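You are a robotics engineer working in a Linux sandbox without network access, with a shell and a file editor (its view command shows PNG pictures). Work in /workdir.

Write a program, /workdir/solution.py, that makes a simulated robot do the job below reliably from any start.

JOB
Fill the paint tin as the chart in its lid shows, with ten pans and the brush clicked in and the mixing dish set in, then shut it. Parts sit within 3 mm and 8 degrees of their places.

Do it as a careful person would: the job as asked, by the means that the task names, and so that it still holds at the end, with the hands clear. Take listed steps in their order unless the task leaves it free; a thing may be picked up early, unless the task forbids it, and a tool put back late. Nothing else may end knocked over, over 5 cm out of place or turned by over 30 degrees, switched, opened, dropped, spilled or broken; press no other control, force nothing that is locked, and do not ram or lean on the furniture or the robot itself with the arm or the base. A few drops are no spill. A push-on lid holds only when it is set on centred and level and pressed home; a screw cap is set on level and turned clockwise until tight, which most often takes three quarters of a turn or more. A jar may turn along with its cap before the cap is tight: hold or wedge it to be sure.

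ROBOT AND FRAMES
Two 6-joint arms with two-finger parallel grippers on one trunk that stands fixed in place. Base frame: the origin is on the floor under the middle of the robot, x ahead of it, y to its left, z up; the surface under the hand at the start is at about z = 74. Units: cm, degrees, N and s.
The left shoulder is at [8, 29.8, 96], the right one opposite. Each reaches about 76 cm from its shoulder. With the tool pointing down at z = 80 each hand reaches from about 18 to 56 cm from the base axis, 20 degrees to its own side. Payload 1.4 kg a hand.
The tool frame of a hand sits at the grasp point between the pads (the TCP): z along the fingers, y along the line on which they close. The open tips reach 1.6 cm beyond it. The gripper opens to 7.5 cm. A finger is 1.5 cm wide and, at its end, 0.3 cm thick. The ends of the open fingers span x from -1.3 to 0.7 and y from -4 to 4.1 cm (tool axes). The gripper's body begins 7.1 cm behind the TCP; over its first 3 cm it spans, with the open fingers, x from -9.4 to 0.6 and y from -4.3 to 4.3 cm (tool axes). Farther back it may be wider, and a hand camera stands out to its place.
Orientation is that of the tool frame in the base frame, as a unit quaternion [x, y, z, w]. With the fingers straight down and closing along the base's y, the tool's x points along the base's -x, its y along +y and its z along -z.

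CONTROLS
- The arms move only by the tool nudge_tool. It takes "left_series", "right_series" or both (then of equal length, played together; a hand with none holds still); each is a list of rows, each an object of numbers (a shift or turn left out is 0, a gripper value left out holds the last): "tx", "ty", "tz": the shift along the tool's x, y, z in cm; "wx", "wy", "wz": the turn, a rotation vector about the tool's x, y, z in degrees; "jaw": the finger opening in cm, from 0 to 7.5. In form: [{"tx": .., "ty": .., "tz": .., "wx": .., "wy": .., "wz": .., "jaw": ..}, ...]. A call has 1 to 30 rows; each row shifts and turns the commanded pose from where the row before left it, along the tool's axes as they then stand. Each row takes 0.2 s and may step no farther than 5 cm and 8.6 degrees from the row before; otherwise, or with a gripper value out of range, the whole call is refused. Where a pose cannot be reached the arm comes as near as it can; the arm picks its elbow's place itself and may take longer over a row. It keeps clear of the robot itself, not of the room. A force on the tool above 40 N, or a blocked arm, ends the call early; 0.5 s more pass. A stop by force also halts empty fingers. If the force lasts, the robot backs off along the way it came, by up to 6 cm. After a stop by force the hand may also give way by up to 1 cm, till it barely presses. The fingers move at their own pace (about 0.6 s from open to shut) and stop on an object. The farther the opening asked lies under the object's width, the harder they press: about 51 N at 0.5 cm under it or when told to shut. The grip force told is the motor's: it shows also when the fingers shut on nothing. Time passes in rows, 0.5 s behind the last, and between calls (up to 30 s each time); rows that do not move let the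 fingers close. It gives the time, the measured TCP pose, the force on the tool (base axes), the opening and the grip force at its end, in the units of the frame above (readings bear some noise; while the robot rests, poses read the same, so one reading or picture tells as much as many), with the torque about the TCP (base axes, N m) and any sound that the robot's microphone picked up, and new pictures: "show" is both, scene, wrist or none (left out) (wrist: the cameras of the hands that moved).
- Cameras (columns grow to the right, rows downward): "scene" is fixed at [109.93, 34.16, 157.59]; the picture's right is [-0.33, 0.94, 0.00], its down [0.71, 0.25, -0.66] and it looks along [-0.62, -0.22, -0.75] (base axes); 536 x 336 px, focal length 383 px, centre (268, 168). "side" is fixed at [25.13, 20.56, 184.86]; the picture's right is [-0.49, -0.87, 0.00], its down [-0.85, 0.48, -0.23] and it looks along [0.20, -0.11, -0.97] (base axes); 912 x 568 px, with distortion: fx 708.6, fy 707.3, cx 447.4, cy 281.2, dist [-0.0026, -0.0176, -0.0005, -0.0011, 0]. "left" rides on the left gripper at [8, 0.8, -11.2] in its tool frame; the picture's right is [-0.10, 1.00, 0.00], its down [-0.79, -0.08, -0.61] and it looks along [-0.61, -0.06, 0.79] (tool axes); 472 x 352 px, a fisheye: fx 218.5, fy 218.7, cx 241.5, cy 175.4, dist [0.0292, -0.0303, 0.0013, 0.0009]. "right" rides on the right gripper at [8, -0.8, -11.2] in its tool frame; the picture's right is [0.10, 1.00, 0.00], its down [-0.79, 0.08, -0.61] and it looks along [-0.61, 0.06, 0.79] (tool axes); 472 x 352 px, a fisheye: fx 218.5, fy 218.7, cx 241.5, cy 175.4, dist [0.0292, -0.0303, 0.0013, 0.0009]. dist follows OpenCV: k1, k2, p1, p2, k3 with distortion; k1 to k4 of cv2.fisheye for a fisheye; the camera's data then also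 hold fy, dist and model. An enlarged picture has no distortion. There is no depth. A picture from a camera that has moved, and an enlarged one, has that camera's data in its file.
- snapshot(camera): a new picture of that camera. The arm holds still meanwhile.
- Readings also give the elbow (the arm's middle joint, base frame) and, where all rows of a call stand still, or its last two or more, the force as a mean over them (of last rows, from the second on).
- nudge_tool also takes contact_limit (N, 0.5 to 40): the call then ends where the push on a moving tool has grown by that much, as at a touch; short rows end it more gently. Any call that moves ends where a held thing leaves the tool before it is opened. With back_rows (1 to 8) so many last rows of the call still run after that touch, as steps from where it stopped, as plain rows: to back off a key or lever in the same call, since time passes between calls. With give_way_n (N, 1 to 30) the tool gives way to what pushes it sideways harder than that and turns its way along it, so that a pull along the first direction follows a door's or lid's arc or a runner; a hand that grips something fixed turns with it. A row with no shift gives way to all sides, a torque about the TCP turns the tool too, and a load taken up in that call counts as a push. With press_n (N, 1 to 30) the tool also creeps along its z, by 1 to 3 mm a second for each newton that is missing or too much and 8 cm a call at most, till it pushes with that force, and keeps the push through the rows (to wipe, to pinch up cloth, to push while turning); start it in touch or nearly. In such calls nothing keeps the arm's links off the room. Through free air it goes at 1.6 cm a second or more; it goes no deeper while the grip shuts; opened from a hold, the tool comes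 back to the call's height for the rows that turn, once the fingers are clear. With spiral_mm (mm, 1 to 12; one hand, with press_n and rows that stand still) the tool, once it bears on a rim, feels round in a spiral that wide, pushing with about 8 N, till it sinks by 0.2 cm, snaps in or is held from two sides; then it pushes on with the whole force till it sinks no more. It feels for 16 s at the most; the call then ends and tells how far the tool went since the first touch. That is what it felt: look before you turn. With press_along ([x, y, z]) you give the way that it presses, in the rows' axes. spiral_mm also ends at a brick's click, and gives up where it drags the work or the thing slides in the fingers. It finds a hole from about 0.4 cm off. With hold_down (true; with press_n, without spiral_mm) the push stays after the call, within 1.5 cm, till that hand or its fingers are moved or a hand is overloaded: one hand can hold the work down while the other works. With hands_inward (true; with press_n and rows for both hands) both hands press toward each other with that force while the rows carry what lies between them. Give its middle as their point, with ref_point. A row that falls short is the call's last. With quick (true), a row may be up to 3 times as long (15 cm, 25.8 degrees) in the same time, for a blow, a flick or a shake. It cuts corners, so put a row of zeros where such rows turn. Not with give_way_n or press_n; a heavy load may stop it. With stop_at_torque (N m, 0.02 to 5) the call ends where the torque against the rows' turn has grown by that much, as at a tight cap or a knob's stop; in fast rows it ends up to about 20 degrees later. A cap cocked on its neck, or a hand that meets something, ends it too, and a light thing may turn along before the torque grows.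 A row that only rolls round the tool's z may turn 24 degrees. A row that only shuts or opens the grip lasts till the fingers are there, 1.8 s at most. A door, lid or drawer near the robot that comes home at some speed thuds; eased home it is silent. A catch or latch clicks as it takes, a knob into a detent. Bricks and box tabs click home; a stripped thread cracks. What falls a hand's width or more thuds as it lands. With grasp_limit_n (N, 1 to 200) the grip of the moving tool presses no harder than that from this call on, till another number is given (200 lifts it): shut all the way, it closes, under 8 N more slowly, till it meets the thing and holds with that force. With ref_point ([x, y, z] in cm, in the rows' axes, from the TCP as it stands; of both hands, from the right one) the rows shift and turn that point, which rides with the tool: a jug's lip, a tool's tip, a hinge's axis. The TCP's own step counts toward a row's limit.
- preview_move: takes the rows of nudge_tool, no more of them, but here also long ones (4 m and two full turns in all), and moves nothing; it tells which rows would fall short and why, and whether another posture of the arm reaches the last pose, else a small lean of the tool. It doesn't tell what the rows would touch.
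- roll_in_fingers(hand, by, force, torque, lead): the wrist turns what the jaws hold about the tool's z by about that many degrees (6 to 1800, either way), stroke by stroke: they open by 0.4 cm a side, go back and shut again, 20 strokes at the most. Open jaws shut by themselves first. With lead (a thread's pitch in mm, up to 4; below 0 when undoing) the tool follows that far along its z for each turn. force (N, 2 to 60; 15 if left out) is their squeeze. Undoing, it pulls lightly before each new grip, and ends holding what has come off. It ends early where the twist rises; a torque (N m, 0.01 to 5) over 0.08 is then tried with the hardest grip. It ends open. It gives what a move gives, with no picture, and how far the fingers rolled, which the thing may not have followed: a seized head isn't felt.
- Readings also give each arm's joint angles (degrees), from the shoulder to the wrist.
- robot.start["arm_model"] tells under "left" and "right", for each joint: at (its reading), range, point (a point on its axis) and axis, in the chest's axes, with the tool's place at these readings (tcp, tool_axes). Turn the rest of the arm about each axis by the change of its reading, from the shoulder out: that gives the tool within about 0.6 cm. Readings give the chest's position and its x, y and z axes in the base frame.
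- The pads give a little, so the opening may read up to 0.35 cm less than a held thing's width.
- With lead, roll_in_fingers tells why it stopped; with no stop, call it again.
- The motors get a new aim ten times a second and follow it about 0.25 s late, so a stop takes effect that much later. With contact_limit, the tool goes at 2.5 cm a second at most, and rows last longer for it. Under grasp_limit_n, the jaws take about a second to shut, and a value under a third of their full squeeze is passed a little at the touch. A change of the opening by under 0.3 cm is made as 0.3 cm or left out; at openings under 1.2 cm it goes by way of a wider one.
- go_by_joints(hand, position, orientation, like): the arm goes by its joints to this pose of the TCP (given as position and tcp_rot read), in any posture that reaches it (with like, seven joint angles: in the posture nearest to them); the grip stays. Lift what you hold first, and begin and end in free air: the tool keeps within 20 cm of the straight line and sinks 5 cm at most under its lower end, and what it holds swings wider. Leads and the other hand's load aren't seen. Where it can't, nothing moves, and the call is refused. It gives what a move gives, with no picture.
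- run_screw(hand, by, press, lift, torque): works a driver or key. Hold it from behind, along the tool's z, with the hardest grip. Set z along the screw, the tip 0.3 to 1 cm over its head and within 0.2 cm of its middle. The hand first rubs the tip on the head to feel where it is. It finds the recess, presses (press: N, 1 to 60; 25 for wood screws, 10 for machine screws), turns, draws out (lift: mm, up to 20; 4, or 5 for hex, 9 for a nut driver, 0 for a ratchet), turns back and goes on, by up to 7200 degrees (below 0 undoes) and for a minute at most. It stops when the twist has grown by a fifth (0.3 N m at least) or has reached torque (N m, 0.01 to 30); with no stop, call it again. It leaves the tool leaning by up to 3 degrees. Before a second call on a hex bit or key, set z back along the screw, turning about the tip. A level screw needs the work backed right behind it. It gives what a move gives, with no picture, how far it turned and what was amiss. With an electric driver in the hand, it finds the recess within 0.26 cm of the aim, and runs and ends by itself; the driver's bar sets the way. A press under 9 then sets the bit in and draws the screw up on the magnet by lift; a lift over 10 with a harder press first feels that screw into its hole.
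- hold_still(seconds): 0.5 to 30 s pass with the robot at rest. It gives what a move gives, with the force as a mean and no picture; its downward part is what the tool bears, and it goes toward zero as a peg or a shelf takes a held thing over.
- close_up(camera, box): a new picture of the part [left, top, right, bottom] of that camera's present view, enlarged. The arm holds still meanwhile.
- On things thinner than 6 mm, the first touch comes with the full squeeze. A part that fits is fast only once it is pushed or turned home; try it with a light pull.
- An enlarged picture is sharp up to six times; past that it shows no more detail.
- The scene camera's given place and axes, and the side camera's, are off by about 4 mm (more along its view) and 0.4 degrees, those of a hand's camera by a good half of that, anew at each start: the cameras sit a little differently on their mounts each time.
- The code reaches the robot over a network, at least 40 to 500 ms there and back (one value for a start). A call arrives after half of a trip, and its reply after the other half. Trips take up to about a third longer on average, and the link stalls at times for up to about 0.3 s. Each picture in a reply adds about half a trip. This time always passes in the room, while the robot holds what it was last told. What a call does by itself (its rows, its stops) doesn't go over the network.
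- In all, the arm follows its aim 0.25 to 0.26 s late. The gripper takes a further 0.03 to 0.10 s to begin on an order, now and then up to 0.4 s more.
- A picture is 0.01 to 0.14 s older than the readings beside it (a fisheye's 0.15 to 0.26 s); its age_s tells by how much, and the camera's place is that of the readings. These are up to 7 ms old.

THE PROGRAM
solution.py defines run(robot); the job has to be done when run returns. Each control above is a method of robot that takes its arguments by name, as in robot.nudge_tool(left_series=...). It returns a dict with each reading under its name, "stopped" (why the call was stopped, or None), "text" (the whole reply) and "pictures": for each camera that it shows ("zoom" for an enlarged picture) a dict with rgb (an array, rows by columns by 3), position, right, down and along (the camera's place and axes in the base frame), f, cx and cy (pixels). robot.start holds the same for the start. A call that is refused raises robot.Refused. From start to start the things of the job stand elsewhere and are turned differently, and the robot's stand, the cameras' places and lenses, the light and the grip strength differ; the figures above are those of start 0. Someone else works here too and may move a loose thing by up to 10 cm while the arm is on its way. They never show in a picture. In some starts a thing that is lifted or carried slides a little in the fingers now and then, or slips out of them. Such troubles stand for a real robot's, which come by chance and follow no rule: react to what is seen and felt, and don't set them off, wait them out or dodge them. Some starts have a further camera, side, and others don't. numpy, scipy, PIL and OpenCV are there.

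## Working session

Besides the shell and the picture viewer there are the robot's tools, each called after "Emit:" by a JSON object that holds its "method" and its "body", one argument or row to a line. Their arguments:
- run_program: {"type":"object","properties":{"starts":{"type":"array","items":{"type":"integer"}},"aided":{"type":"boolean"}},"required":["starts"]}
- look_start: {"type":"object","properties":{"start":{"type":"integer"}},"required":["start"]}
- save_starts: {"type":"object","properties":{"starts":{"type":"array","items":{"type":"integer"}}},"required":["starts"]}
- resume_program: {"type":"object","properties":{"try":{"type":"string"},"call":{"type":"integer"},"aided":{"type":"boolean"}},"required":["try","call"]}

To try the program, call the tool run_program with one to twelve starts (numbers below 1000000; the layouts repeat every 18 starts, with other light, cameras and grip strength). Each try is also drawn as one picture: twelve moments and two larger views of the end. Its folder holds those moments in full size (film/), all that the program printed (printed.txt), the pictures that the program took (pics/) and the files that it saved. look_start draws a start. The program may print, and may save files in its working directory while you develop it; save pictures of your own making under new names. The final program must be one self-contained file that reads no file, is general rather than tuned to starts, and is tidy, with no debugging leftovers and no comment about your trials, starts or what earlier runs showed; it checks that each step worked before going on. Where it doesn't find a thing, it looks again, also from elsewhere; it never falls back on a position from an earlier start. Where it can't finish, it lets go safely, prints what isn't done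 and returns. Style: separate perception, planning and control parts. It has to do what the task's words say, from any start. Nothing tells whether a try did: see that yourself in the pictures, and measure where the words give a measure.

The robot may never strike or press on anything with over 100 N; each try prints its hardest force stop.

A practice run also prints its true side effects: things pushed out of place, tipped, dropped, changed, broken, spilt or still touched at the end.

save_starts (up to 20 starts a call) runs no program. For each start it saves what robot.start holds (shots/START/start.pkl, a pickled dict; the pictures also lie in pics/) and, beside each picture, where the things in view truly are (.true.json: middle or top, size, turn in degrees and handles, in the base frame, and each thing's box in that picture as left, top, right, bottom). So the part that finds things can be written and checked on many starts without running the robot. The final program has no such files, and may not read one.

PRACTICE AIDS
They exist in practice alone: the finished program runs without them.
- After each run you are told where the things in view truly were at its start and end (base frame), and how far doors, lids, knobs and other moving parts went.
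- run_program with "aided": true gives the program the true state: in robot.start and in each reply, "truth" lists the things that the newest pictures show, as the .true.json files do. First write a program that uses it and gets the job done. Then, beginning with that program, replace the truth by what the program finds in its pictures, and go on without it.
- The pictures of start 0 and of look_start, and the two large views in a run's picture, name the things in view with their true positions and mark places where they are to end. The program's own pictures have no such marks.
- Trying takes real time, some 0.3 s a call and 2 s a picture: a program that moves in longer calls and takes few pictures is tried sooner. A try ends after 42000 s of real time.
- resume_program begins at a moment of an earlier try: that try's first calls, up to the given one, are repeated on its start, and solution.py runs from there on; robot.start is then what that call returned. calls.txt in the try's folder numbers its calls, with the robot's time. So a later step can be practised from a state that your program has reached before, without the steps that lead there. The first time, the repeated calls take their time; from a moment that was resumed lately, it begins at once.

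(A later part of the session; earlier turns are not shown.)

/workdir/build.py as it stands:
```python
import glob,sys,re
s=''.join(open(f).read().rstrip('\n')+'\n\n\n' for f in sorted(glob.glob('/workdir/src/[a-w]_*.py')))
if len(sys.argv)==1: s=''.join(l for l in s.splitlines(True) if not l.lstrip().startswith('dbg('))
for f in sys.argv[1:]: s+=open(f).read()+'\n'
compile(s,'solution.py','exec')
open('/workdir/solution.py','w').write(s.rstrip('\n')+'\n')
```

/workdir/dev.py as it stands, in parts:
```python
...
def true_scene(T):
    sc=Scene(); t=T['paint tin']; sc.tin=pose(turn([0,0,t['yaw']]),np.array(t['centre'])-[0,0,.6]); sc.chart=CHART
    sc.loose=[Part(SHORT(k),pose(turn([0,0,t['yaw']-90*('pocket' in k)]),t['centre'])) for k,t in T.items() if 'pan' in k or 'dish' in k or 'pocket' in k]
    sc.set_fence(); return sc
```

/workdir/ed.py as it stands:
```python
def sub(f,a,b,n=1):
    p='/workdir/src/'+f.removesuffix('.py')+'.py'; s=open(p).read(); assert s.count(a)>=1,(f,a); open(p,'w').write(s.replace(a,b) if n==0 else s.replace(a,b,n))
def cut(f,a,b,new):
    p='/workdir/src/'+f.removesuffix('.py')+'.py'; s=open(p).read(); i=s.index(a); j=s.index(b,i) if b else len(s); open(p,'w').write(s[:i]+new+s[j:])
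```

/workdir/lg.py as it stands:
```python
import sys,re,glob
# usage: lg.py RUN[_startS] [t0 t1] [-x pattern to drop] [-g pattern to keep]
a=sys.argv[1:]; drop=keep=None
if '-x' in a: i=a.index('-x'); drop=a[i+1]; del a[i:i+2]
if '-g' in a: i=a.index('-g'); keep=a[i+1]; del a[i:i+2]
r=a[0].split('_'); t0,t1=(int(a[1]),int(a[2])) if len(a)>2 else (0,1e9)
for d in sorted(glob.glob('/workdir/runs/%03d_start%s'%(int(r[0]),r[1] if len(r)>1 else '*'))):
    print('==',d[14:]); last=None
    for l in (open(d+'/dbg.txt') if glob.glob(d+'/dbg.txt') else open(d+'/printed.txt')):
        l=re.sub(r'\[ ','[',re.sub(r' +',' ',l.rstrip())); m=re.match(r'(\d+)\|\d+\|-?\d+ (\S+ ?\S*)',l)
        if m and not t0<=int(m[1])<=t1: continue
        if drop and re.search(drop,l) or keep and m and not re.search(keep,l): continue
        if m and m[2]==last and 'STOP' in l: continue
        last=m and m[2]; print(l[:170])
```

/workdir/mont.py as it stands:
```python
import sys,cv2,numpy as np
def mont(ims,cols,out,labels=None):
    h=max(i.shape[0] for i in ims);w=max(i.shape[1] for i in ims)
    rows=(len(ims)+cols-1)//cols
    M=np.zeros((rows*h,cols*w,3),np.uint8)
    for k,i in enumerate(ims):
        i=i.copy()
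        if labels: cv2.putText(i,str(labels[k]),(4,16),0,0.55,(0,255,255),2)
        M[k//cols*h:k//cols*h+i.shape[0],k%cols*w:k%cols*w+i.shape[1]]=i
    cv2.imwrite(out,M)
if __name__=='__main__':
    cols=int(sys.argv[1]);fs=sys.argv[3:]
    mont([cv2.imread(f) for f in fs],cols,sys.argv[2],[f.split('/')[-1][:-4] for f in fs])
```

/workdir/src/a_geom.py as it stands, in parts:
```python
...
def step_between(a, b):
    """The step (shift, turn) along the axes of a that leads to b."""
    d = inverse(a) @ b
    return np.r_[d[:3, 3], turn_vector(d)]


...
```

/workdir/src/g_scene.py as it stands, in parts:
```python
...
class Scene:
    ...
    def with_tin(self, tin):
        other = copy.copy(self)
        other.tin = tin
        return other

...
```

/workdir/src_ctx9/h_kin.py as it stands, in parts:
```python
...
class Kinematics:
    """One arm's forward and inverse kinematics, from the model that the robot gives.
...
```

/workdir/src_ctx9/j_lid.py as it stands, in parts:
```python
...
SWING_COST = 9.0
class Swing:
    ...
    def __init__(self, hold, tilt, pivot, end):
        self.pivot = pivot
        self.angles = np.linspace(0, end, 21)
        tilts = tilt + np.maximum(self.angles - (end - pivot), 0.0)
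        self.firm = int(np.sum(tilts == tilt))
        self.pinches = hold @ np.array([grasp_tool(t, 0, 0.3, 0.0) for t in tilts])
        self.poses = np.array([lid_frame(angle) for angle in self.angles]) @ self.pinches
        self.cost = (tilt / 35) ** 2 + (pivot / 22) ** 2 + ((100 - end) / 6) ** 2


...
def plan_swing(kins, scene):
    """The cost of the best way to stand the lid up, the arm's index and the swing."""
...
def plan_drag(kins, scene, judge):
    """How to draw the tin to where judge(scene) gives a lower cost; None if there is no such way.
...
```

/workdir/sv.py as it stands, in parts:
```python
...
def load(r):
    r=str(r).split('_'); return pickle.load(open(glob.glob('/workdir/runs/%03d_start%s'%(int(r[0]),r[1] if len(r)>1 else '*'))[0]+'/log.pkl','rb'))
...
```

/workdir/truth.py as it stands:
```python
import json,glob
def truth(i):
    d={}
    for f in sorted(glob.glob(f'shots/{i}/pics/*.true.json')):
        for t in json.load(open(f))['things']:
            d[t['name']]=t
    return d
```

```bash
cd /workdir && cat src/q_parts.py
```

```text
# =============================================================================
# Control: taking a part, seating it, putting it down
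# =============================================================================

# Heights over the seat at which a pan meets the ribs, the brush meets its clips, and the brush rests in them.
ON_RIBS, AT_CLIPS, IN_CLIPS = 0.35, 0.45, 0.12
BRUSH_OVER_REST = 0.47


def best_hand(hands, scene, part):
    return min(hands, key=lambda hand: plan_grasp(hand.kin, scene, within_reach(hand.kin, scene, part))[0])


def hover_over(hand, scene, part):
    """Look at a part from above its best grasp. Gives the part, the grasp and whether it is direct; or None."""
    cost, grasp, _ = plan_grasp(hand.kin, scene, within_reach(hand.kin, scene, part))
    for _ in range(4):
        scene.forget(part)
        if not np.isfinite(cost):
            break
        planned = within_reach(hand.kin, scene, part).pose @ grasp.tool
        if not hand.go(shift(z=HOVER) @ planned, scene.fence, jaw=grasp.opening):
            scene.failures.append(planned)
        view = hand.zoom(part.position, 4.0 + part.half[1])
        seen = [other for other in find_parts(view, part.position) if other.apart(part.position) < 9.0]
        same = [other for other in seen if other.name == part.name
                or (part.name == "blank" or other.name == "blank" and not part.upright)
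                and other.apart(part.position) < 2.5]
        found = min(same, key=lambda other: other.apart(part.position), default=None) or refit_lying(view, part)
        dbg('hover', part.name, [(p.name, p.share) for p in seen], found and step_between(part.pose, found.pose))
        scene.absorb(seen)
        if found is None or not same and part.half is PAN_HALF and paint_name(view, found.pose) != part.name:
            scene.failures.append(planned)
            break
        part = found
        scene.forget(part)
        scene.loose.append(part)
        if scene.on_tin(part.position, 4.0):
            see_tin(hand, scene)
        cost, grasp, onward = plan_grasp(hand.kin, scene, within_reach(hand.kin, scene, part), near=hand.tool)
        dbg('plan', cost, grasp.tilt, grasp.lean, grasp.width, onward)
        gap = step_between(hand.tool, shift(z=HOVER) @ part.pose @ grasp.tool)
        if np.isfinite(hand.kin.strain(part.pose @ grasp.tool)) and length(gap[:3]) < 4.0 and length(gap[3:]) < 16.0:
            return part, grasp, onward
    return None


def approach(hand, part, grasp):
    """Bring the open fingers round a part. Gives the part as last seen; None if they do not get there."""
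    hand.land(shift(z=1.2) @ part.pose @ grasp.tool, 1.5, jaw=grasp.opening)
    for looks in range(5):
        part = refit_lying(hand.zoom(part.position, 1.8 + part.half[1]), part)
        dbg('take', part and (part.share, grasp.miss(part, hand.tool), step_between(part.pose @ grasp.tool, hand.tool)))
        if part is None or grasp.miss(part, hand.tool) < 1.1 + 0.25 * looks:
            return part
        if looks > 1 and grasp.miss(part, hand.tool) > 3.5:
            break
        for landings in range(7):
            if not hand.land(part.pose @ grasp.tool, 1.8) or grasp.miss(part, hand.tool) < 0.8 + 0.1 * landings:
                break
    return None


def close_on_brush(hand, grasp):
    """Shut the fingers by steps while they bear on the brush's rest, so that a leaning hand sinks as they close.

    Gives the height of the brush's axis, as this touch tells it.
    """
    for jaw in (grasp.width + 0.6, grasp.width + 0.3):
        hand.grip(jaw)
        hand.feel_down(1.0)
        dbg('closing', hand.jaw, hand.tool[:3, 3])
    hand.grip(0.0, grasp_limit_n=5)
    dbg('closing', hand.jaw, hand.tool[:3, 3])
    return apply(hand.tool, finger_points(grasp.width, (0.0,)))[:, 2].min() + BRUSH_OVER_REST


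def approach_brush(hand, part, grasp):
    """Lower the fingers astride the brush onto what it lies on, and close them lightly. Gives the brush, or None."""
    def zoom():
        return hand.zoom(part.position, 1.5 + part.half[1])

    def miss():
        return grasp.miss(part, hand.sunk_to(part.pose @ grasp.tool))

    def height():
        return (hand.tool - part.pose @ grasp.tool)[2, 3]

    for looks in range(6):
        for _ in range(4 if looks else 1):
            if not hand.aim(part.pose @ grasp.tool, 1.3 if looks else 2.0, jaw=grasp.opening):
                return None
            if miss() < 0.5 + 0.1 * looks:
                break
        part = refit_lying(zoom(), part)
        dbg('aim', part and (part.share, miss(), part.position))
        if part is None:
            return None
        if looks and miss() < 0.7 + 0.1 * looks:
            hand.sink(height())
            hand.feel_down(2.0)
            view = zoom()
            part = refit_lying(view, part)
            dbg('astride', part and (part.share, (hand.tool - part.pose @ grasp.tool)[:3, 3], miss(), hand.force))
            if part is None:
                return None
            if height() < 0.4 and miss() < 2.0:
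                rise = np.clip(close_on_brush(hand, grasp) - part.position[2], -0.7, 0.5)
                dbg('rise', rise)
                return refit_brush_at_height(view, part.slid(view.position, rise)) or part
            hand.relax()
            hand.sink(-1.5)
    return None


def lifts_tin(hand, scene, held):
    """Pull lightly at a part that is held in the tin. If the tin comes along, it is set back."""
    def height():
        see_tin(hand, scene, held)
        return np.array([hand.tool[2, 3], apply(inverse(scene.tin), hand.tool[:3, 3])[2]])

    before = height()
    hand.sink(-1.6)
    risen, freed = height() - before
    dbg('pull', risen, freed)
    if risen < 0.7 or freed > 0.25 * risen:
        return False
    hand.feel_down(6.0)
    return True


def take(hand, scene, part, grasp):
    """Close the fingers on a part and lift it. Gives the part in the tool's frame, or None."""
    part, held = (approach_brush if part.name == "brush" else approach)(hand, part, grasp), None
    if part is not None:
        tool = hand.tool
        hand.grip(0.0, grasp_limit_n=FULL_GRIP)
        held = in_fingers(part, hand.tool if part.name == "brush" else tool)
        dbg('gripped', hand.jaw, hand.squeeze)
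        if not grasp.width - 0.45 < hand.jaw < grasp.opening - 0.4:
            held = None
        elif scene.on_tin(part.position, 0.0) and lifts_tin(hand, scene, held):
            held = None
            if scene.in_seat(part):
                scene.seat(part.name)
        if held is None:
            hand.grip(grasp.opening)
    hand.sink(-1.0)
    hand.rise(HOVER - 1.0)
    return held


def see_held(hand, held, anew=False):
    """The held part as it now sits in the fingers; None if it is not to be made out."""
    view = hand.zoom(apply(hand.tool, held.position), 1.2 + held.half[1])
    part = refit_held(view, held.at(hand.tool @ held.pose), anew)
    dbg('held', part and (part.share, step_between(hand.tool @ held.pose, part.pose)))
    return part and part.at(inverse(hand.tool) @ part.pose)


def seat_error(scene, seat, held, tool):
    """How far a held part is from its seat, along the tin's axes; the worse of its two ends."""
    ends = np.array([[0, 1, 0], [0, -1, 0]]) * min(held.half[1], 2.0)
    errors = apply(inverse(scene.tin) @ tool @ held.pose, ends) - apply(seat, ends)
    if held.name == "brush":
        errors *= [0.65, 0.7, 1.0]
    return np.abs(errors[:, :2]).max(), errors[:, 2].mean()


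def line_up(hand, scene, seat, held, anew):
    """Hover so that lowering the shoulder alone brings the held part onto its seat.

    Gives the part as it was last seen in the fingers, and whether it is lined up.
    """
    entry = shift(z=AT_CLIPS if held.name == "brush" else ON_RIBS) @ seat

    def miss():
        return seat_error(scene, entry, held, hand.sunk_to(scene.tin @ entry @ inverse(held.pose)))[0]

    for landings in range(22):
        if not hand.aim(scene.tin @ entry @ inverse(held.pose), 1.2 if landings else 1.6) or hand.clicked:
            break
        allowed = 0.05 + 0.004 * landings
        dbg('line up', miss())
        if landings % 7 == 0 or miss() < allowed:
            held = see_held(hand, held, anew and landings == 0) if hand.holding else None
            if held is None or not see_tin(hand, scene, held):
                break
            if miss() < allowed + 0.015:
                return held, True
    return held, False


def press_home(hand, scene, point, most):
    """Push into the tin ever harder, until a click is heard."""
    for force in range(6, most + 1, 5):
        if hand.clicked or not hand.press(-scene.tin[:3, 2], apply(hand.tool, point), force - np.array([3, 1, 0, 0])):
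            break
        dbg('press', force, hand.force, hand.clicked)


def hover_over_seat(hand, scene, held):
    """Bring a held part over its seat, wherever the tin has got to. Gives the seat, or None."""
    for moves in range(4):
        cost, seat = plan_seat(hand.kin, scene, held.name, inverse(held.pose))
        above = shift(z=HOVER - 1.0) @ scene.tin @ seat @ inverse(held.pose)
        gap = step_between(hand.tool, above)
        if not np.isfinite(cost) or not hand.holding:
            break
        if moves and length(gap[:3]) < 3.5 and length(gap[3:]) < 16.0:
            return seat
        hand.go(above, scene.fence)
        if not see_tin(hand, scene, held):
            hand.go(look_out(hand, scene.tin[:3, 3]), scene.fence)
            if not see_tin(hand, scene, held):
                break
    return None


def sink_to_seat(hand, scene, seat, held, allowed):
    """Lower a lined-up part. Gives the part in the fingers, and whether it seems to have found its way in."""
    hand.sink(seat_error(scene, seat, held, hand.tool)[1] + (0.7 if held.name == "brush" else 0.3))
    see_tin(hand, scene, held)
    aside, height = seat_error(scene, seat, held, hand.tool)
    if held.name == "brush" and height < 0.45:
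        dbg('on clips', aside, height)
        resting = held.at(hand.tool @ held.pose).slid((hand.tool @ hand.mount)[:3, 3], IN_CLIPS - height)
        held = held.at(inverse(hand.tool) @ resting.pose)
        aside, height = seat_error(scene, seat, held, hand.tool)
    dbg('sunk', aside, height, hand.force, hand.clicked)
    return held, aside < allowed and height < 0.3 or aside < 0.1


def seat_part(hand, scene, held):
    """Bring a held part into its seat and let go. Gives whether it clicked; None if it is not in."""
    seat = hover_over_seat(hand, scene, held)
    hand.clicked = False
    for attempt in range(7):
        if seat is None:
            break
        held, lined_up = line_up(hand, scene, seat, held, attempt % 3 == 2)
        if held is None:
            break
        held, entered = sink_to_seat(hand, scene, seat, held, 0.16 + 0.03 * attempt) if lined_up else (held, False)
        if entered:
            press_home(hand, scene, held.position, 6 if held.name == "dish" else 26)
        elif not hand.clicked:
            hand.relax()
            hand.clicked = lifts_tin(hand, scene, held)
        if entered or hand.clicked:
            hand.let_go(0.45 if held.name == "brush" else 0.6)
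            return hand.clicked
        if not lined_up:
            seat = hover_over_seat(hand, scene, held) if attempt < 2 else None
    return None


def is_seated(hand, scene, name):
    """Whether a part is seen in its seat."""
    seat = scene.tin @ scene.seats[name]
    part = Part(name, seat @ shift(z=0.08))
    part = refit_seated(hand.zoom(part.position, 1.8 + part.half[1]), part)
    error = None if part is None else step_between(seat, part.pose)
    dbg('seated', name, part and (part.share, error))
    return part is not None and np.abs(error[:2]).max() < 0.45 and abs(error[5]) < 7.0


def poke(hands, scene, point, see, tolerance):
    """Press on a point of the tin with the shut fingertips. see(hand) measures the tin anew.

    Gives whether a click was heard.
    """
    index, poses = plan_poke([hand.kin for hand in hands], scene, [[point + UP * HOVER, point]])
    hand = hands[index]
    hand.go(scene.tin @ poses[0], scene.fence, jaw=0.0)
    hand.clicked = False
    see(hand)
    for landings in range(10):
        if not hand.aim(scene.tin @ poses[1], 0.9) or not see(hand):
            break
        miss = length((inverse(scene.tin) @ hand.sunk_to(scene.tin @ poses[1]) - poses[1])[:2, 3])
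        dbg('poke', miss)
        if miss < tolerance:
            hand.feel_down(2.5)
            press_home(hand, scene, [0, 0, TIP_Z], 41)
            hand.relax()
            break
    hand.rise(HOVER)
    return hand.clicked


def click_in(hands, scene, name):
    """Press from above on a part that lies in its seat, until it clicks. Gives whether it did."""
    part = Part(name, scene.seats[name])
    for offset in (-0.9, -2.4, 0.6) if name == "brush" else (0.0, 0.0):
        point = apply(part.pose, [0, offset, 0]) + UP * (part.half[2] + 0.15)
        if poke(hands, scene, point, lambda hand: see_tin(hand, scene), 0.2 if name == "brush" else 0.3):
            return True
    return False


def settle(hands, hand, scene, name, clicked):
    """See to a part that was let go in its seat: it counts as seated, or else as loose where it lies."""
    seen = see_tin(hand, scene) and is_seated(hand, scene, name)
    place = scene.tin @ shift(z=ON_RIBS) @ scene.seats[name]
    if name == "dish":
        home = seen or not search_near(hand, scene, name, place[:3, 3]) or scene.in_seat(scene.get(name))
    else:
        home = clicked or seen and click_in(hands, scene, name)
    dbg('DONE', name, seen, home)
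    if home:
        scene.seat(name)
    elif scene.get(name) is None:
        scene.lost_at[name] = place[:3, 3]
        scene.loose.append(Part(name, scene.tin @ shift(z=ON_RIBS) @ scene.seats[name]))


def set_down(hand, scene, held, holds):
    """Put a held part down on a bare place from where it can be taken better."""
    seen = []
    for lie, hold in plan_set_downs(hand.kin, [hand.kin, hand.partner.kin], scene, held.name, holds):
        beside = [shift(z=HOVER) @ lie @ hold @ shift(-1.5, side * held.half[1]) for side in (-1.2, 1.2)]
        hand.go(min(beside, key=hand.kin.strain), scene.fence)
        view = hand.look()
        cover_solid(view, apply(hand.tool, held.corners), 0.4)
        seen.append((clutter(view, held.at(lie)), lie, hold))
        dbg('clutter', seen[-1][0], lie[:3, 3])
        if seen[-1][0] < 0.3 or not hand.holding:
            break
    _, lie, hold = min(seen, key=lambda option: option[0])
    hand.go(shift(z=HOVER) @ lie @ hold, scene.fence)
    if not hand.holding:
        return
    hand.land(shift(z=-3.0) @ hand.command, 1.2)
    hand.feel_down(5.0)
    place = hand.tool @ inverse(hold)
    dbg('set down', place[:3, 3], hand.force)
    hand.let_go(1.6)
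    scene.loose.append(held.at(place))


def place_part(hands, scene, part, name):
    """One attempt to bring the part that is wanted, or one that may be it, to its seat or nearer to it."""
    hand = best_hand(hands, scene, part)
    plan = hover_over(hand, scene, part)
    if plan is None:
        search_near(hand, scene, part.name, part.position)
        return
    part, grasp, direct = plan
    if part.name not in (name, "blank"):
        return
    held = take(hand, scene, part, grasp)
    if held is None:
        scene.failures.append(part.pose @ grasp.tool)
        return
    scene.forget(part)
    scene.searches[part.name] = 0
    if part.name == "brush" and scene.rest is None:
        scene.rest = part.position
    clicked = seat_part(hand, scene, held) if direct else None
    if clicked is not None:
        settle(hands, hand, scene, part.name, clicked)
        return
    if hand.holding:
        hand.rise(2.0)
        set_down(hand, scene, held, [inverse(held.pose)] if part.upright else righting_holds(grasp))
    if scene.get(part.name) is None:
        scene.lost_at[part.name] = hand.tool[:3, 3]
        search_near(hand, scene, part.name, hand.tool[:3, 3])
```

```bash
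cd /workdir && python3 - <<'E'
from ed import *
sub('j_lid','(pivot / 22) ** 2 + ((100 - end) / 6) ** 2','(pivot / 14) ** 2 + (1 + pivot / 10) * ((100 - end) / 6) ** 2')
E
cat > t67.py <<'E'
from dev import *
import time
st=pickle.load(open('shots/3/start.pkl','rb'))
K=[Kinematics(st,h) for h in('left','right')]
for s in range(18):
    sc=true_scene(truth(s)); t0=time.time()
    sc.loose=[p for p in sc.loose if p.name in('white','grey')]
    c,i,w=plan_swing(K,sc); out=f'{s:2d} cost {c:.1f} arm {i} pivot {w.pivot} end {w.angles[-1]}'
    if c>SWING_COST:
        p=plan_drag(K,sc,lambda sc:plan_swing(K,sc)[0])
        if p is None: out+=' NO DRAG'
        else:
            c,i,w=plan_swing(K,sc.with_tin(p[2])); out+=f' drag {np.round(step_between(sc.tin,p[2]),1)} -> cost {c:.1f} arm {i} pivot {w.pivot} end {w.angles[-1]}'
    print(out,round(time.time()-t0))
E
python3 t67.py
```

```text
 0 cost 3.5 arm 1 pivot 0 end 100.0 0
 1 cost 21.1 arm 0 pivot 10 end 100.0 drag [  0.4  -2.5   0.    0.    0.  -28. ] -> cost 2.5 arm 0 pivot 10 end 100.0 1
 2 cost 4.6 arm 0 pivot 20 end 100.0 0
 3 cost 3.5 arm 1 pivot 0 end 100.0 0
 4 cost 6.3 arm 0 pivot 0 end 90.0 0
 5 cost 17.9 arm 1 pivot 30 end 90.0 drag [ -2.8   0.7   0.    0.    0.  -28. ] -> cost 1.4 arm 0 pivot 0 end 100.0 1
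 6 cost 3.8 arm 0 pivot 20 end 100.0 0
 7 cost 38.1 arm 0 pivot 60 end 90.0 drag [ -2.5  -3.8   0.    0.    0.  -28. ] -> cost 7.3 arm 1 pivot 0 end 90.0 1
 8 cost 30.9 arm 0 pivot 50 end 90.0 drag [ 2.5 -3.8  0.   0.   0.  28. ] -> cost 6.8 arm 0 pivot 30 end 100.0 1
 9 cost inf arm 0 pivot 30 end 90.0 drag [ -4.9   2.6   0.    0.    0.  -56. ] -> cost 1.9 arm 1 pivot 0 end 100.0 1
10 cost 25.8 arm 0 pivot 70 end 100.0 drag [ -2.8  -3.8   0.    0.    0.  -28. ] -> cost 6.0 arm 1 pivot 0 end 90.0 1
11 cost 17.4 arm 0 pivot 30 end 90.0 drag [  1.7   1.1   0.    0.    0.  -28. ] -> cost 2.5 arm 0 pivot 10 end 100.0 1
12 cost 23.4 arm 0 pivot 60 end 100.0 drag [  1.4  -4.1   0.    0.    0.  -28. ] -> cost 7.8 arm 1 pivot 0 end 90.0 1
13 cost 28.3 arm 0 pivot 40 end 90.0 drag [ 2.5 -3.8  0.   0.   0.  28. ] -> cost 7.4 arm 0 pivot 30 end 100.0 1
14 cost 17.5 arm 0 pivot 30 end 90.0 drag [ 2.8  0.7  0.   0.   0.  28. ] -> cost 2.2 arm 0 pivot 10 end 100.0 1
15 cost inf arm 0 pivot 30 end 90.0 drag [ -2.8  -3.8   0.    0.    0.  -28. ] -> cost 4.0 arm 1 pivot 0 end 90.0 1
16 cost inf arm 0 pivot 30 end 90.0 drag [ -2.8  -3.8   0.    0.    0.  -28. ] -> cost 4.1 arm 1 pivot 0 end 90.0 1
17 cost inf arm 0 pivot 30 end 90.0 drag [ -2.8  -3.8   0.    0.    0.  -28. ] -> cost 2.6 arm 1 pivot 0 end 100.0 1
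```

```bash
cd /workdir && python3 build.py src/x2.py && wc -l solution.py
```

```text
2804 solution.py
```

Emit:
{"method": "run_program", "body": {
  "starts": [7,12],
  "aided": true
}}

```text
start 7: the program ran to its end; ended at 2193 s after 1444 calls; force stops 0; side effects: none; picture: runs/045_start7/film.png
truly, at the start (base frame, cm): paint tin middle [44.6, 6.8, 75.4], turned 87.0 degrees; mixing dish middle [47.6, 36.9, 75.3], turned 76.0 degrees; yellow paint pan middle [55.2, 45.5, 75.3], turned 109.0 degrees; orange paint pan middle [56.2, 6.8, 75.3], turned 87.0 degrees; red paint pan middle [68.0, 29.8, 75.3], turned 138.0 degrees; pink paint pan middle [47.1, -16.5, 75.3], turned 165.0 degrees; purple paint pan middle [61.2, 13.1, 75.3], turned -87.0 degrees; blue paint pan middle [43.6, -9.8, 75.3], turned -171.0 degrees; teal paint pan middle [55.1, -10.5, 75.3], turned -89.0 degrees; green paint pan middle [55.0, 22.4, 75.3], turned -167.0 degrees; brown paint pan middle [58.3, -6.4, 75.3], turned 35.0 degrees; black paint pan middle [40.2, 39.1, 74.9], turned 6.0 degrees; pocket brush middle [64.2, 40.2, 75.8], turned -90.0 degrees; paint tin lid middle [32.8, 7.4, 75.4], turned to 180.0 degrees (shut 0.0, open 180.0); grey paint pan middle [56.1, 28.3, 75.3], turned -80.0 degrees; white paint pan middle [48.6, -24.8, 75.3], turned -91.0 degrees
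truly, at the end (base frame, cm): paint tin middle [45.9, 12.1, 75.4], turned 140.0 degrees; mixing dish middle [41.5, 15.8, 75.7], turned 140.0 degrees; yellow paint pan middle [49.4, 5.6, 75.7], turned 140.0 degrees; orange paint pan middle [47.7, 7.0, 75.7], turned -40.0 degrees; red paint pan middle [46.0, 8.5, 75.7], turned -40.0 degrees; pink paint pan middle [44.3, 9.9, 75.7], turned -40.0 degrees; purple paint pan middle [42.7, 11.3, 75.7], turned -41.0 degrees; blue paint pan middle [52.9, 9.7, 75.7], turned -40.0 degrees; teal paint pan middle [51.2, 11.2, 75.7], turned -40.0 degrees; green paint pan middle [49.5, 12.6, 75.7], turned 139.0 degrees; brown paint pan middle [47.8, 14.0, 75.7], turned 139.0 degrees; black paint pan middle [46.2, 15.4, 75.7], turned -39.0 degrees; pocket brush middle [47.8, 10.5, 75.8], turned 140.0 degrees; white paint pan middle [48.6, -24.8, 75.3], turned -91.0 degrees; grey paint pan middle [56.1, 28.3, 75.3], turned -80.0 degrees
truly, parts that move: paint tin lid turns from 0 (shut) to 180 (open) degrees: 180 at the start, -0 to 180 on the way, -0 at the end
The tin is filled and shut.

start 12: the program ran to its end; ended at 10847 s after 7912 calls; force stops 0; side effects: none; picture: runs/045_start12/film.png
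truly, at the start (base frame, cm): paint tin middle [44.2, 9.9, 75.4], turned 94.0 degrees; mixing dish middle [54.0, 27.9, 75.3], turned -92.0 degrees; yellow paint pan middle [38.4, 37.8, 74.9], turned 147.0 degrees; orange paint pan middle [58.0, -8.5, 75.3], turned 102.0 degrees; red paint pan middle [55.5, 45.5, 75.3], turned -122.0 degrees; pink paint pan middle [52.0, -7.9, 75.3], turned 104.0 degrees; purple paint pan middle [49.3, 50.1, 75.3], turned -152.0 degrees; blue paint pan middle [42.2, -4.8, 75.3], turned 29.0 degrees; teal paint pan middle [62.4, -24.3, 75.3], turned 129.0 degrees; green paint pan middle [44.2, 30.5, 75.3], turned 67.0 degrees; brown paint pan middle [66.9, -7.1, 75.3], turned 31.0 degrees; black paint pan middle [46.9, 25.7, 75.3], turned 26.0 degrees; pocket brush middle [62.9, 44.7, 75.8], turned -89.0 degrees; paint tin lid middle [32.4, 9.1, 75.4], turned to 180.0 degrees (shut 0.0, open 180.0); grey paint pan middle [55.0, 32.7, 75.3], turned -79.0 degrees; white paint pan middle [48.0, -20.4, 75.3], turned -91.0 degrees
truly, at the end (base frame, cm): paint tin middle [44.4, 10.2, 75.4], turned 95.0 degrees; mixing dish middle [43.9, 16.0, 75.7], turned -86.0 degrees; yellow paint pan middle [42.3, 3.2, 75.7], turned 95.0 degrees; orange paint pan middle [42.1, 5.4, 75.7], turned 94.0 degrees; red paint pan middle [41.9, 7.6, 75.7], turned 95.0 degrees; pink paint pan middle [41.8, 9.8, 75.7], turned 95.0 degrees; purple paint pan middle [41.6, 12.0, 75.7], turned 95.0 degrees; blue paint pan middle [47.7, 3.6, 75.7], turned 94.0 degrees; teal paint pan middle [47.5, 5.8, 75.7], turned 95.0 degrees; green paint pan middle [47.3, 8.1, 75.7], turned -86.0 degrees; brown paint pan middle [47.1, 10.2, 75.7], turned 95.0 degrees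; black paint pan middle [47.0, 12.4, 75.7], turned -85.0 degrees; pocket brush middle [44.6, 7.7, 75.8], turned 95.0 degrees; grey paint pan middle [55.0, 32.7, 75.3], turned -79.0 degrees; white paint pan middle [48.1, -20.4, 75.3], turned -91.0 degrees; brush rest middle [63.0, 45.6, 75.4], turned -89.0 degrees
truly, parts that move: paint tin lid turns from 0 (shut) to 180 (open) degrees: 180 at the start, -0 to 180 on the way, -0 at the end
The tin is filled and shut.
```

```bash
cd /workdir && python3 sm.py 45
```

```text
045_start12 | yel@115 .s ora@1162 .D.sssssssD.sssD.ssD.ss red@1218 .s pur@4906 .s blu@4963 .s tea@5853 .D.sD.sD.D.s gre@5916 .s bro@6022 .D.s bla@6072 .s dis@6118 .s bru@6250 .sss?! bru@6309 .s [6314 FILLED (pink is not in its place) ()] [10131 FILLED (pink is not in its place) ()] pin@10703 .sssssD.sssssD.sssssssD.sssssD.sssssD.sD.ssD.sD.ssssssD.ssD.sssssssD.s open@10722 [drag@10726] lid=87.90 standing@10799R down@10820 down@10841p | The tin is filled and shut.
045_start7 | [75 MISSING (brown black) ([1.   0.02 0.  ] 71.14)] yel@156 .s ora@290 ..D.s red@393 .D.s pin@509 .s pur@623 ..D.s blu@773 .ss tea@882 ..s gre@983 .ssp bro@1051 .s bla@1432 bbbb.sspBpB! bla@1506 .sp dis@1551 .s bru@1693 .spBpBpB! bru@1862 .sspBpBpB! bru@2005 .spRRpBpB! bru@2064 .s open@2078 [drag@2082] lid=94.10 standing@2147R down@2168 down@2188p | The tin is filled and shut.
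```

```bash
cd /workdir && python3 lg.py 45_12 115 520 | cut -c1-200 | head -150
```

```text
== 045_start12
115|85|33 see tin (1.00 313 [-0.09 -0.03 0.23 -0.08 -0.1 -0.2 ] [0.67])
115|86|34 seated yellow (1.00 [0.01 -0.09 0.09 0.4 -0.72 0.06])
115|86|34 DONE yellow True True
115|86|34 PART orange 0 orange [58.46 -9.74 75.36]
126|91|35 hover orange ((orange 0.99)) [1.24 -0.01 0.05 1.23 1.36 1.99]
126|91|35 plan 7.72 25 0 1.90 False
130|93|36 take (0.87 10.76 [-0.78 -0.11 -1.06 -0.59 -0.05 0.05])
133|95|37 take (0.77 0.98 [-0.11 0.06 -0.08 0.29 -0.11 -0.14])
135|96|37 gripped 1.78 51.40
142|102|38 clutter 0.06 [55. -15.39 75.2 ]
153|108|38 set down [54.19 -15.48 75.33] [-5.8 -2.4 5.2]
159|112|38 PART orange 1 orange [54.19 -15.48 75.33]
164|115|39 hover orange ((orange 1.00)) [-0.02 0.12 0.02 -2.55 -0.12 -0.19]
164|115|39 plan 0.05 4 0.00 3.00 True
167|117|40 take (0.98 9.05 [-0.1 -0.18 -1.08 0.23 -0.05 -0.25])
170|119|41 take (0.98 0.57 [0.06 -0.05 -0.07 -0.47 -0.15 0.02])
172|120|41 gripped 2.87 52.10
182|125|42 see tin (1.00 280 [1.58 0.3 0.06 1.72 -1.41 3.39] [-0.])
185|126|42 line up 0.08
185|127|43 held (1.00 [-0. 0. 0. -0.02 -0. -0.03])
185|128|44 see tin (1.00 262 [-0.17 -0.19 -0.01 -0. -0.1 -0.26] [0.11])
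189|129|44 line up 0.02
189|130|45 held (1.00 [-0. 0. 0. -0.02 -0. -0.02])
189|131|46 see tin (1.00 257 [-0.02 -0.01 -0.02 -0.01 -0.01 0.02] [0.15])
192|132|46 line up 0.07
195|133|46 line up 0.05
195|134|47 held (1.00 [-0. -0. 0. -0.02 -0. -0.02])
195|135|48 see tin (1.00 252 [0. 0. 0.03 0.03 0. 0.02] [0.1])
198|136|48 line up 0.14
201|137|48 line up 0.11
203|138|48 line up 0.09
206|139|48 line up 0.03
206|140|49 held (1.00 [-0. -0. 0. -0.02 -0. 0. ])
206|141|50 see tin (1.00 248 [-0.02 -0. -0. 0.01 -0.02 -0.04] [0.1])
209|142|50 line up 0.05
209|143|51 held (1.00 [-0. -0. 0. -0.02 -0. 0.03])
209|144|52 see tin (1.00 255 [0.04 0.01 0. -0.09 -0. 0.03] [0.18])
213|145|52 line up 0.03
213|146|53 held (1.00 [-0. 0. 0. -0.02 -0. -0.03])
213|147|54 see tin (1.00 256 [-0.02 -0. 0.01 0.08 -0. -0.04] [0.12])
216|148|54 line up 0.13
219|149|54 line up 0.08
219|150|55 held (1.00 [-0. -0. 0. -0.02 -0. -0. ])
219|151|56 see tin (1.00 247 [-0.01 0. 0. 0.06 0. 0.02] [0.05])
222|152|56 line up 0.04
222|153|57 held (1.00 [-0. 0. 0. -0.02 -0. -0.01])
222|154|58 see tin (1.00 260 [-0. -0.01 -0. -0.1 -0.03 -0.02] [0.13])
226|155|58 line up 0.11
228|156|58 line up 0.06
228|157|59 held (1.00 [-0. 0. 0. -0.02 -0. -0. ])
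228|158|60 see tin (1.00 254 [-0.02 0. -0.03 -0.04 0.04 -0. ] [0.22])
232|159|60 line up 0.15
234|160|60 line up 0.06
234|161|61 held (1.00 [-0. -0. 0. -0.02 -0. -0.01])
234|162|62 see tin (1.00 253 [0.02 0.02 0.01 0.13 0.02 0.03] [0.04])
238|163|62 line up 0.12
240|164|62 line up 0.15
243|165|62 line up 0.15
246|166|62 line up 0.04
246|167|63 held (1.00 [-0. -0. 0. -0.02 -0. 0.01])
246|168|64 see tin (1.00 250 [0.03 -0.01 0.01 -0.06 -0.04 -0.02] [0.13])
248|170|65 see tin (1.00 242 [0.03 0.13 -0.03 -0.03 0.21 0.18] [0.2])
248|170|65 sunk 0.32 0.34 [-6.9 -7.3 3.3] False
250|172|66 see tin (1.00 245 [0.04 -0.07 0.06 -0.06 -0.1 -0.03] [0.21])
252|174|67 see tin (1.00 271 [-0.03 -0.06 0.09 -0.05 -0.09 -0.09] [0.13])
252|174|67 pull 1.91 1.83
255|175|67 line up 0.14
255|176|68 held (1.00 [-0. 0. 0. -0.02 -0. 0.01])
255|177|69 see tin (1.00 257 [-0.05 -0.01 -0.12 0.19 0.02 -0.05] [0.03])
258|179|70 see tin (1.00 239 [0.02 0.07 -0.01 -0.07 0.12 0.12] [0.07])
258|179|70 sunk 0.24 0.32 [2.4 2.1 5.1] False
260|181|71 see tin (1.00 253 [0.05 -0.02 0.04 -0.05 -0.07 0. ] [0.15])
262|183|72 see tin (1.00 269 [0.01 -0.05 0.12 -0.05 -0.08 -0.02] [0.05])
262|183|72 pull 1.41 1.29
265|184|72 line up 0.30
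265|185|73 held (0.94 [0.14 0.01 0.12 -0.14 -4.13 0.27])
265|186|74 see tin (1.00 254 [-0.09 -0.03 -0.14 0.2 -0.01 -0.13] [-0.02])
269|187|74 line up 0.06
271|188|74 line up 0.02
271|189|75 held (1.00 [0. -0. -0. -0. 0. 0.01])
271|190|76 see tin (1.00 265 [0. 0.04 -0.02 -0.1 0.02 0.02] [0.11])
275|191|76 line up 0.05
275|192|77 held (1.00 [0. -0. -0. -0. 0. 0.])
275|193|78 see tin (1.00 256 [0.01 -0.02 0. 0.07 0.04 -0.01] [0.01])
278|194|78 line up 0.08
281|195|78 line up 0.10
283|196|78 line up 0.15
286|197|78 line up 0.08
286|198|79 held (1.00 [0. -0. -0. -0. 0. 0.])
286|199|80 see tin (1.00 265 [-0.01 -0. -0.02 0.02 -0.03 0.01] [-0.01])
289|200|80 line up 0.13
292|201|80 line up 0.08
292|202|81 held (1.00 [0. 0. -0. -0. 0. 0.])
292|203|82 see tin (1.00 264 [0. 0.02 0. -0.02 -0. 0.02] [0.06])
295|204|82 line up 0.08
295|205|83 held (1.00 [0. -0. -0. -0. 0. 0.01])
295|206|84 see tin (1.00 257 [-0.01 -0.02 0.01 -0.07 0.01 -0.03] [0.1])
299|207|84 line up 0.09
299|208|85 held (1.00 [0. 0. -0. -0. 0. -0.])
299|209|86 see tin (1.00 266 [0. 0.01 -0.02 0.11 0.03 -0. ] [-0.03])
302|210|86 line up 0.09
302|211|87 held (1.00 [0. -0. -0. -0. 0. 0.01])
302|212|88 see tin (1.00 266 [0.02 -0.01 0.04 -0.09 -0.05 0.01] [0.1])
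306|213|88 line up 0.03
306|214|89 held (1.00 [0. -0. -0. -0. 0. 0.01])
306|215|90 see tin (1.00 257 [-0.02 0. -0.03 0.01 0.03 -0.01] [0.07])
309|217|91 see tin (1.00 249 [0.03 0.08 -0.03 0.02 0.14 0.1 ] [0.05])
309|217|91 sunk 0.38 0.47 [-7.8 -6.7 3.2] False
310|219|92 see tin (1.00 267 [0.06 -0.04 0.06 -0.03 -0.07 0.11] [0.01])
313|221|93 see tin (1.00 288 [-0.01 -0.07 0.11 -0.19 -0.13 -0.07] [0.19])
313|221|93 pull 1.38 1.28
316|222|93 line up 0.15
316|223|94 held (1.00 [-0. 0. 0. 0. -0. 0.05])
316|224|95 see tin (1.00 275 [-0.07 -0.03 -0.13 0.18 0.1 -0.03] [0.07])
319|225|95 line up 0.08
322|226|95 line up 0.06
324|227|95 line up 0.07
327|228|95 line up 0.18
329|229|95 line up 0.15
332|230|95 line up 0.14
335|231|95 line up 0.07
335|232|96 held (1.00 [-0. -0. 0. 0. -0. 0.02])
335|233|97 see tin (1.00 257 [-0.01 0.03 0. 0.11 0.02 -0.01] [-0.03])
338|234|97 line up 0.14
341|235|97 line up 0.04
341|236|98 held (1.00 [-0. 0. 0. 0. -0. -0.])
341|237|99 see tin (1.00 260 [0.02 0.02 0. -0.09 -0.07 0.01] [0.07])
344|239|100 see tin (1.00 249 [-0.01 0.03 -0.03 0.15 0.09 0.03] [-0.08])
344|239|100 sunk 0.33 0.46 [-5.3 -5.9 4.1] False
345|241|101 see tin (1.00 262 [0.07 0. 0.07 -0.12 0. 0.12] [-0.01])
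348|243|102 see tin (1.00 286 [0.05 -0.06 0.11 -0.22 -0.15 0. ] [0.1])
348|243|102 pull 1.39 1.29
351|244|102 line up 0.10
351|245|103 held (1.00 [-0. 0. 0. 0.01 -0. 0.04])
351|246|104 see tin (1.00 268 [-0.1 -0.02 -0.13 0.22 0.07 -0.07] [0.02])
354|247|104 line up 0.11
357|248|104 line up 0.12
359|249|104 line up 0.11
362|250|104 line up 0.13
365|251|104 line up 0.03
365|252|105 held (1.00 [-0. -0. 0. 0.01 -0. 0.01])
365|253|106 see tin (1.00 264 [-0.01 0.02 -0.01 0.07 -0.02 0.02] [-0.05])
368|254|106 line up 0.11
371|255|106 line up 0.12
371|256|107 held (1.00 [-0. 0. 0. 0. -0. 0.02])
371|257|108 see tin (1.00 265 [-0. 0.01 -0.01 -0.01 0. -0.01] [-0.03])
374|258|108 line up 0.12
377|259|108 line up 0.03
377|260|109 held (1.00 [-0. -0. 0. 0.01 -0. 0.01])
```

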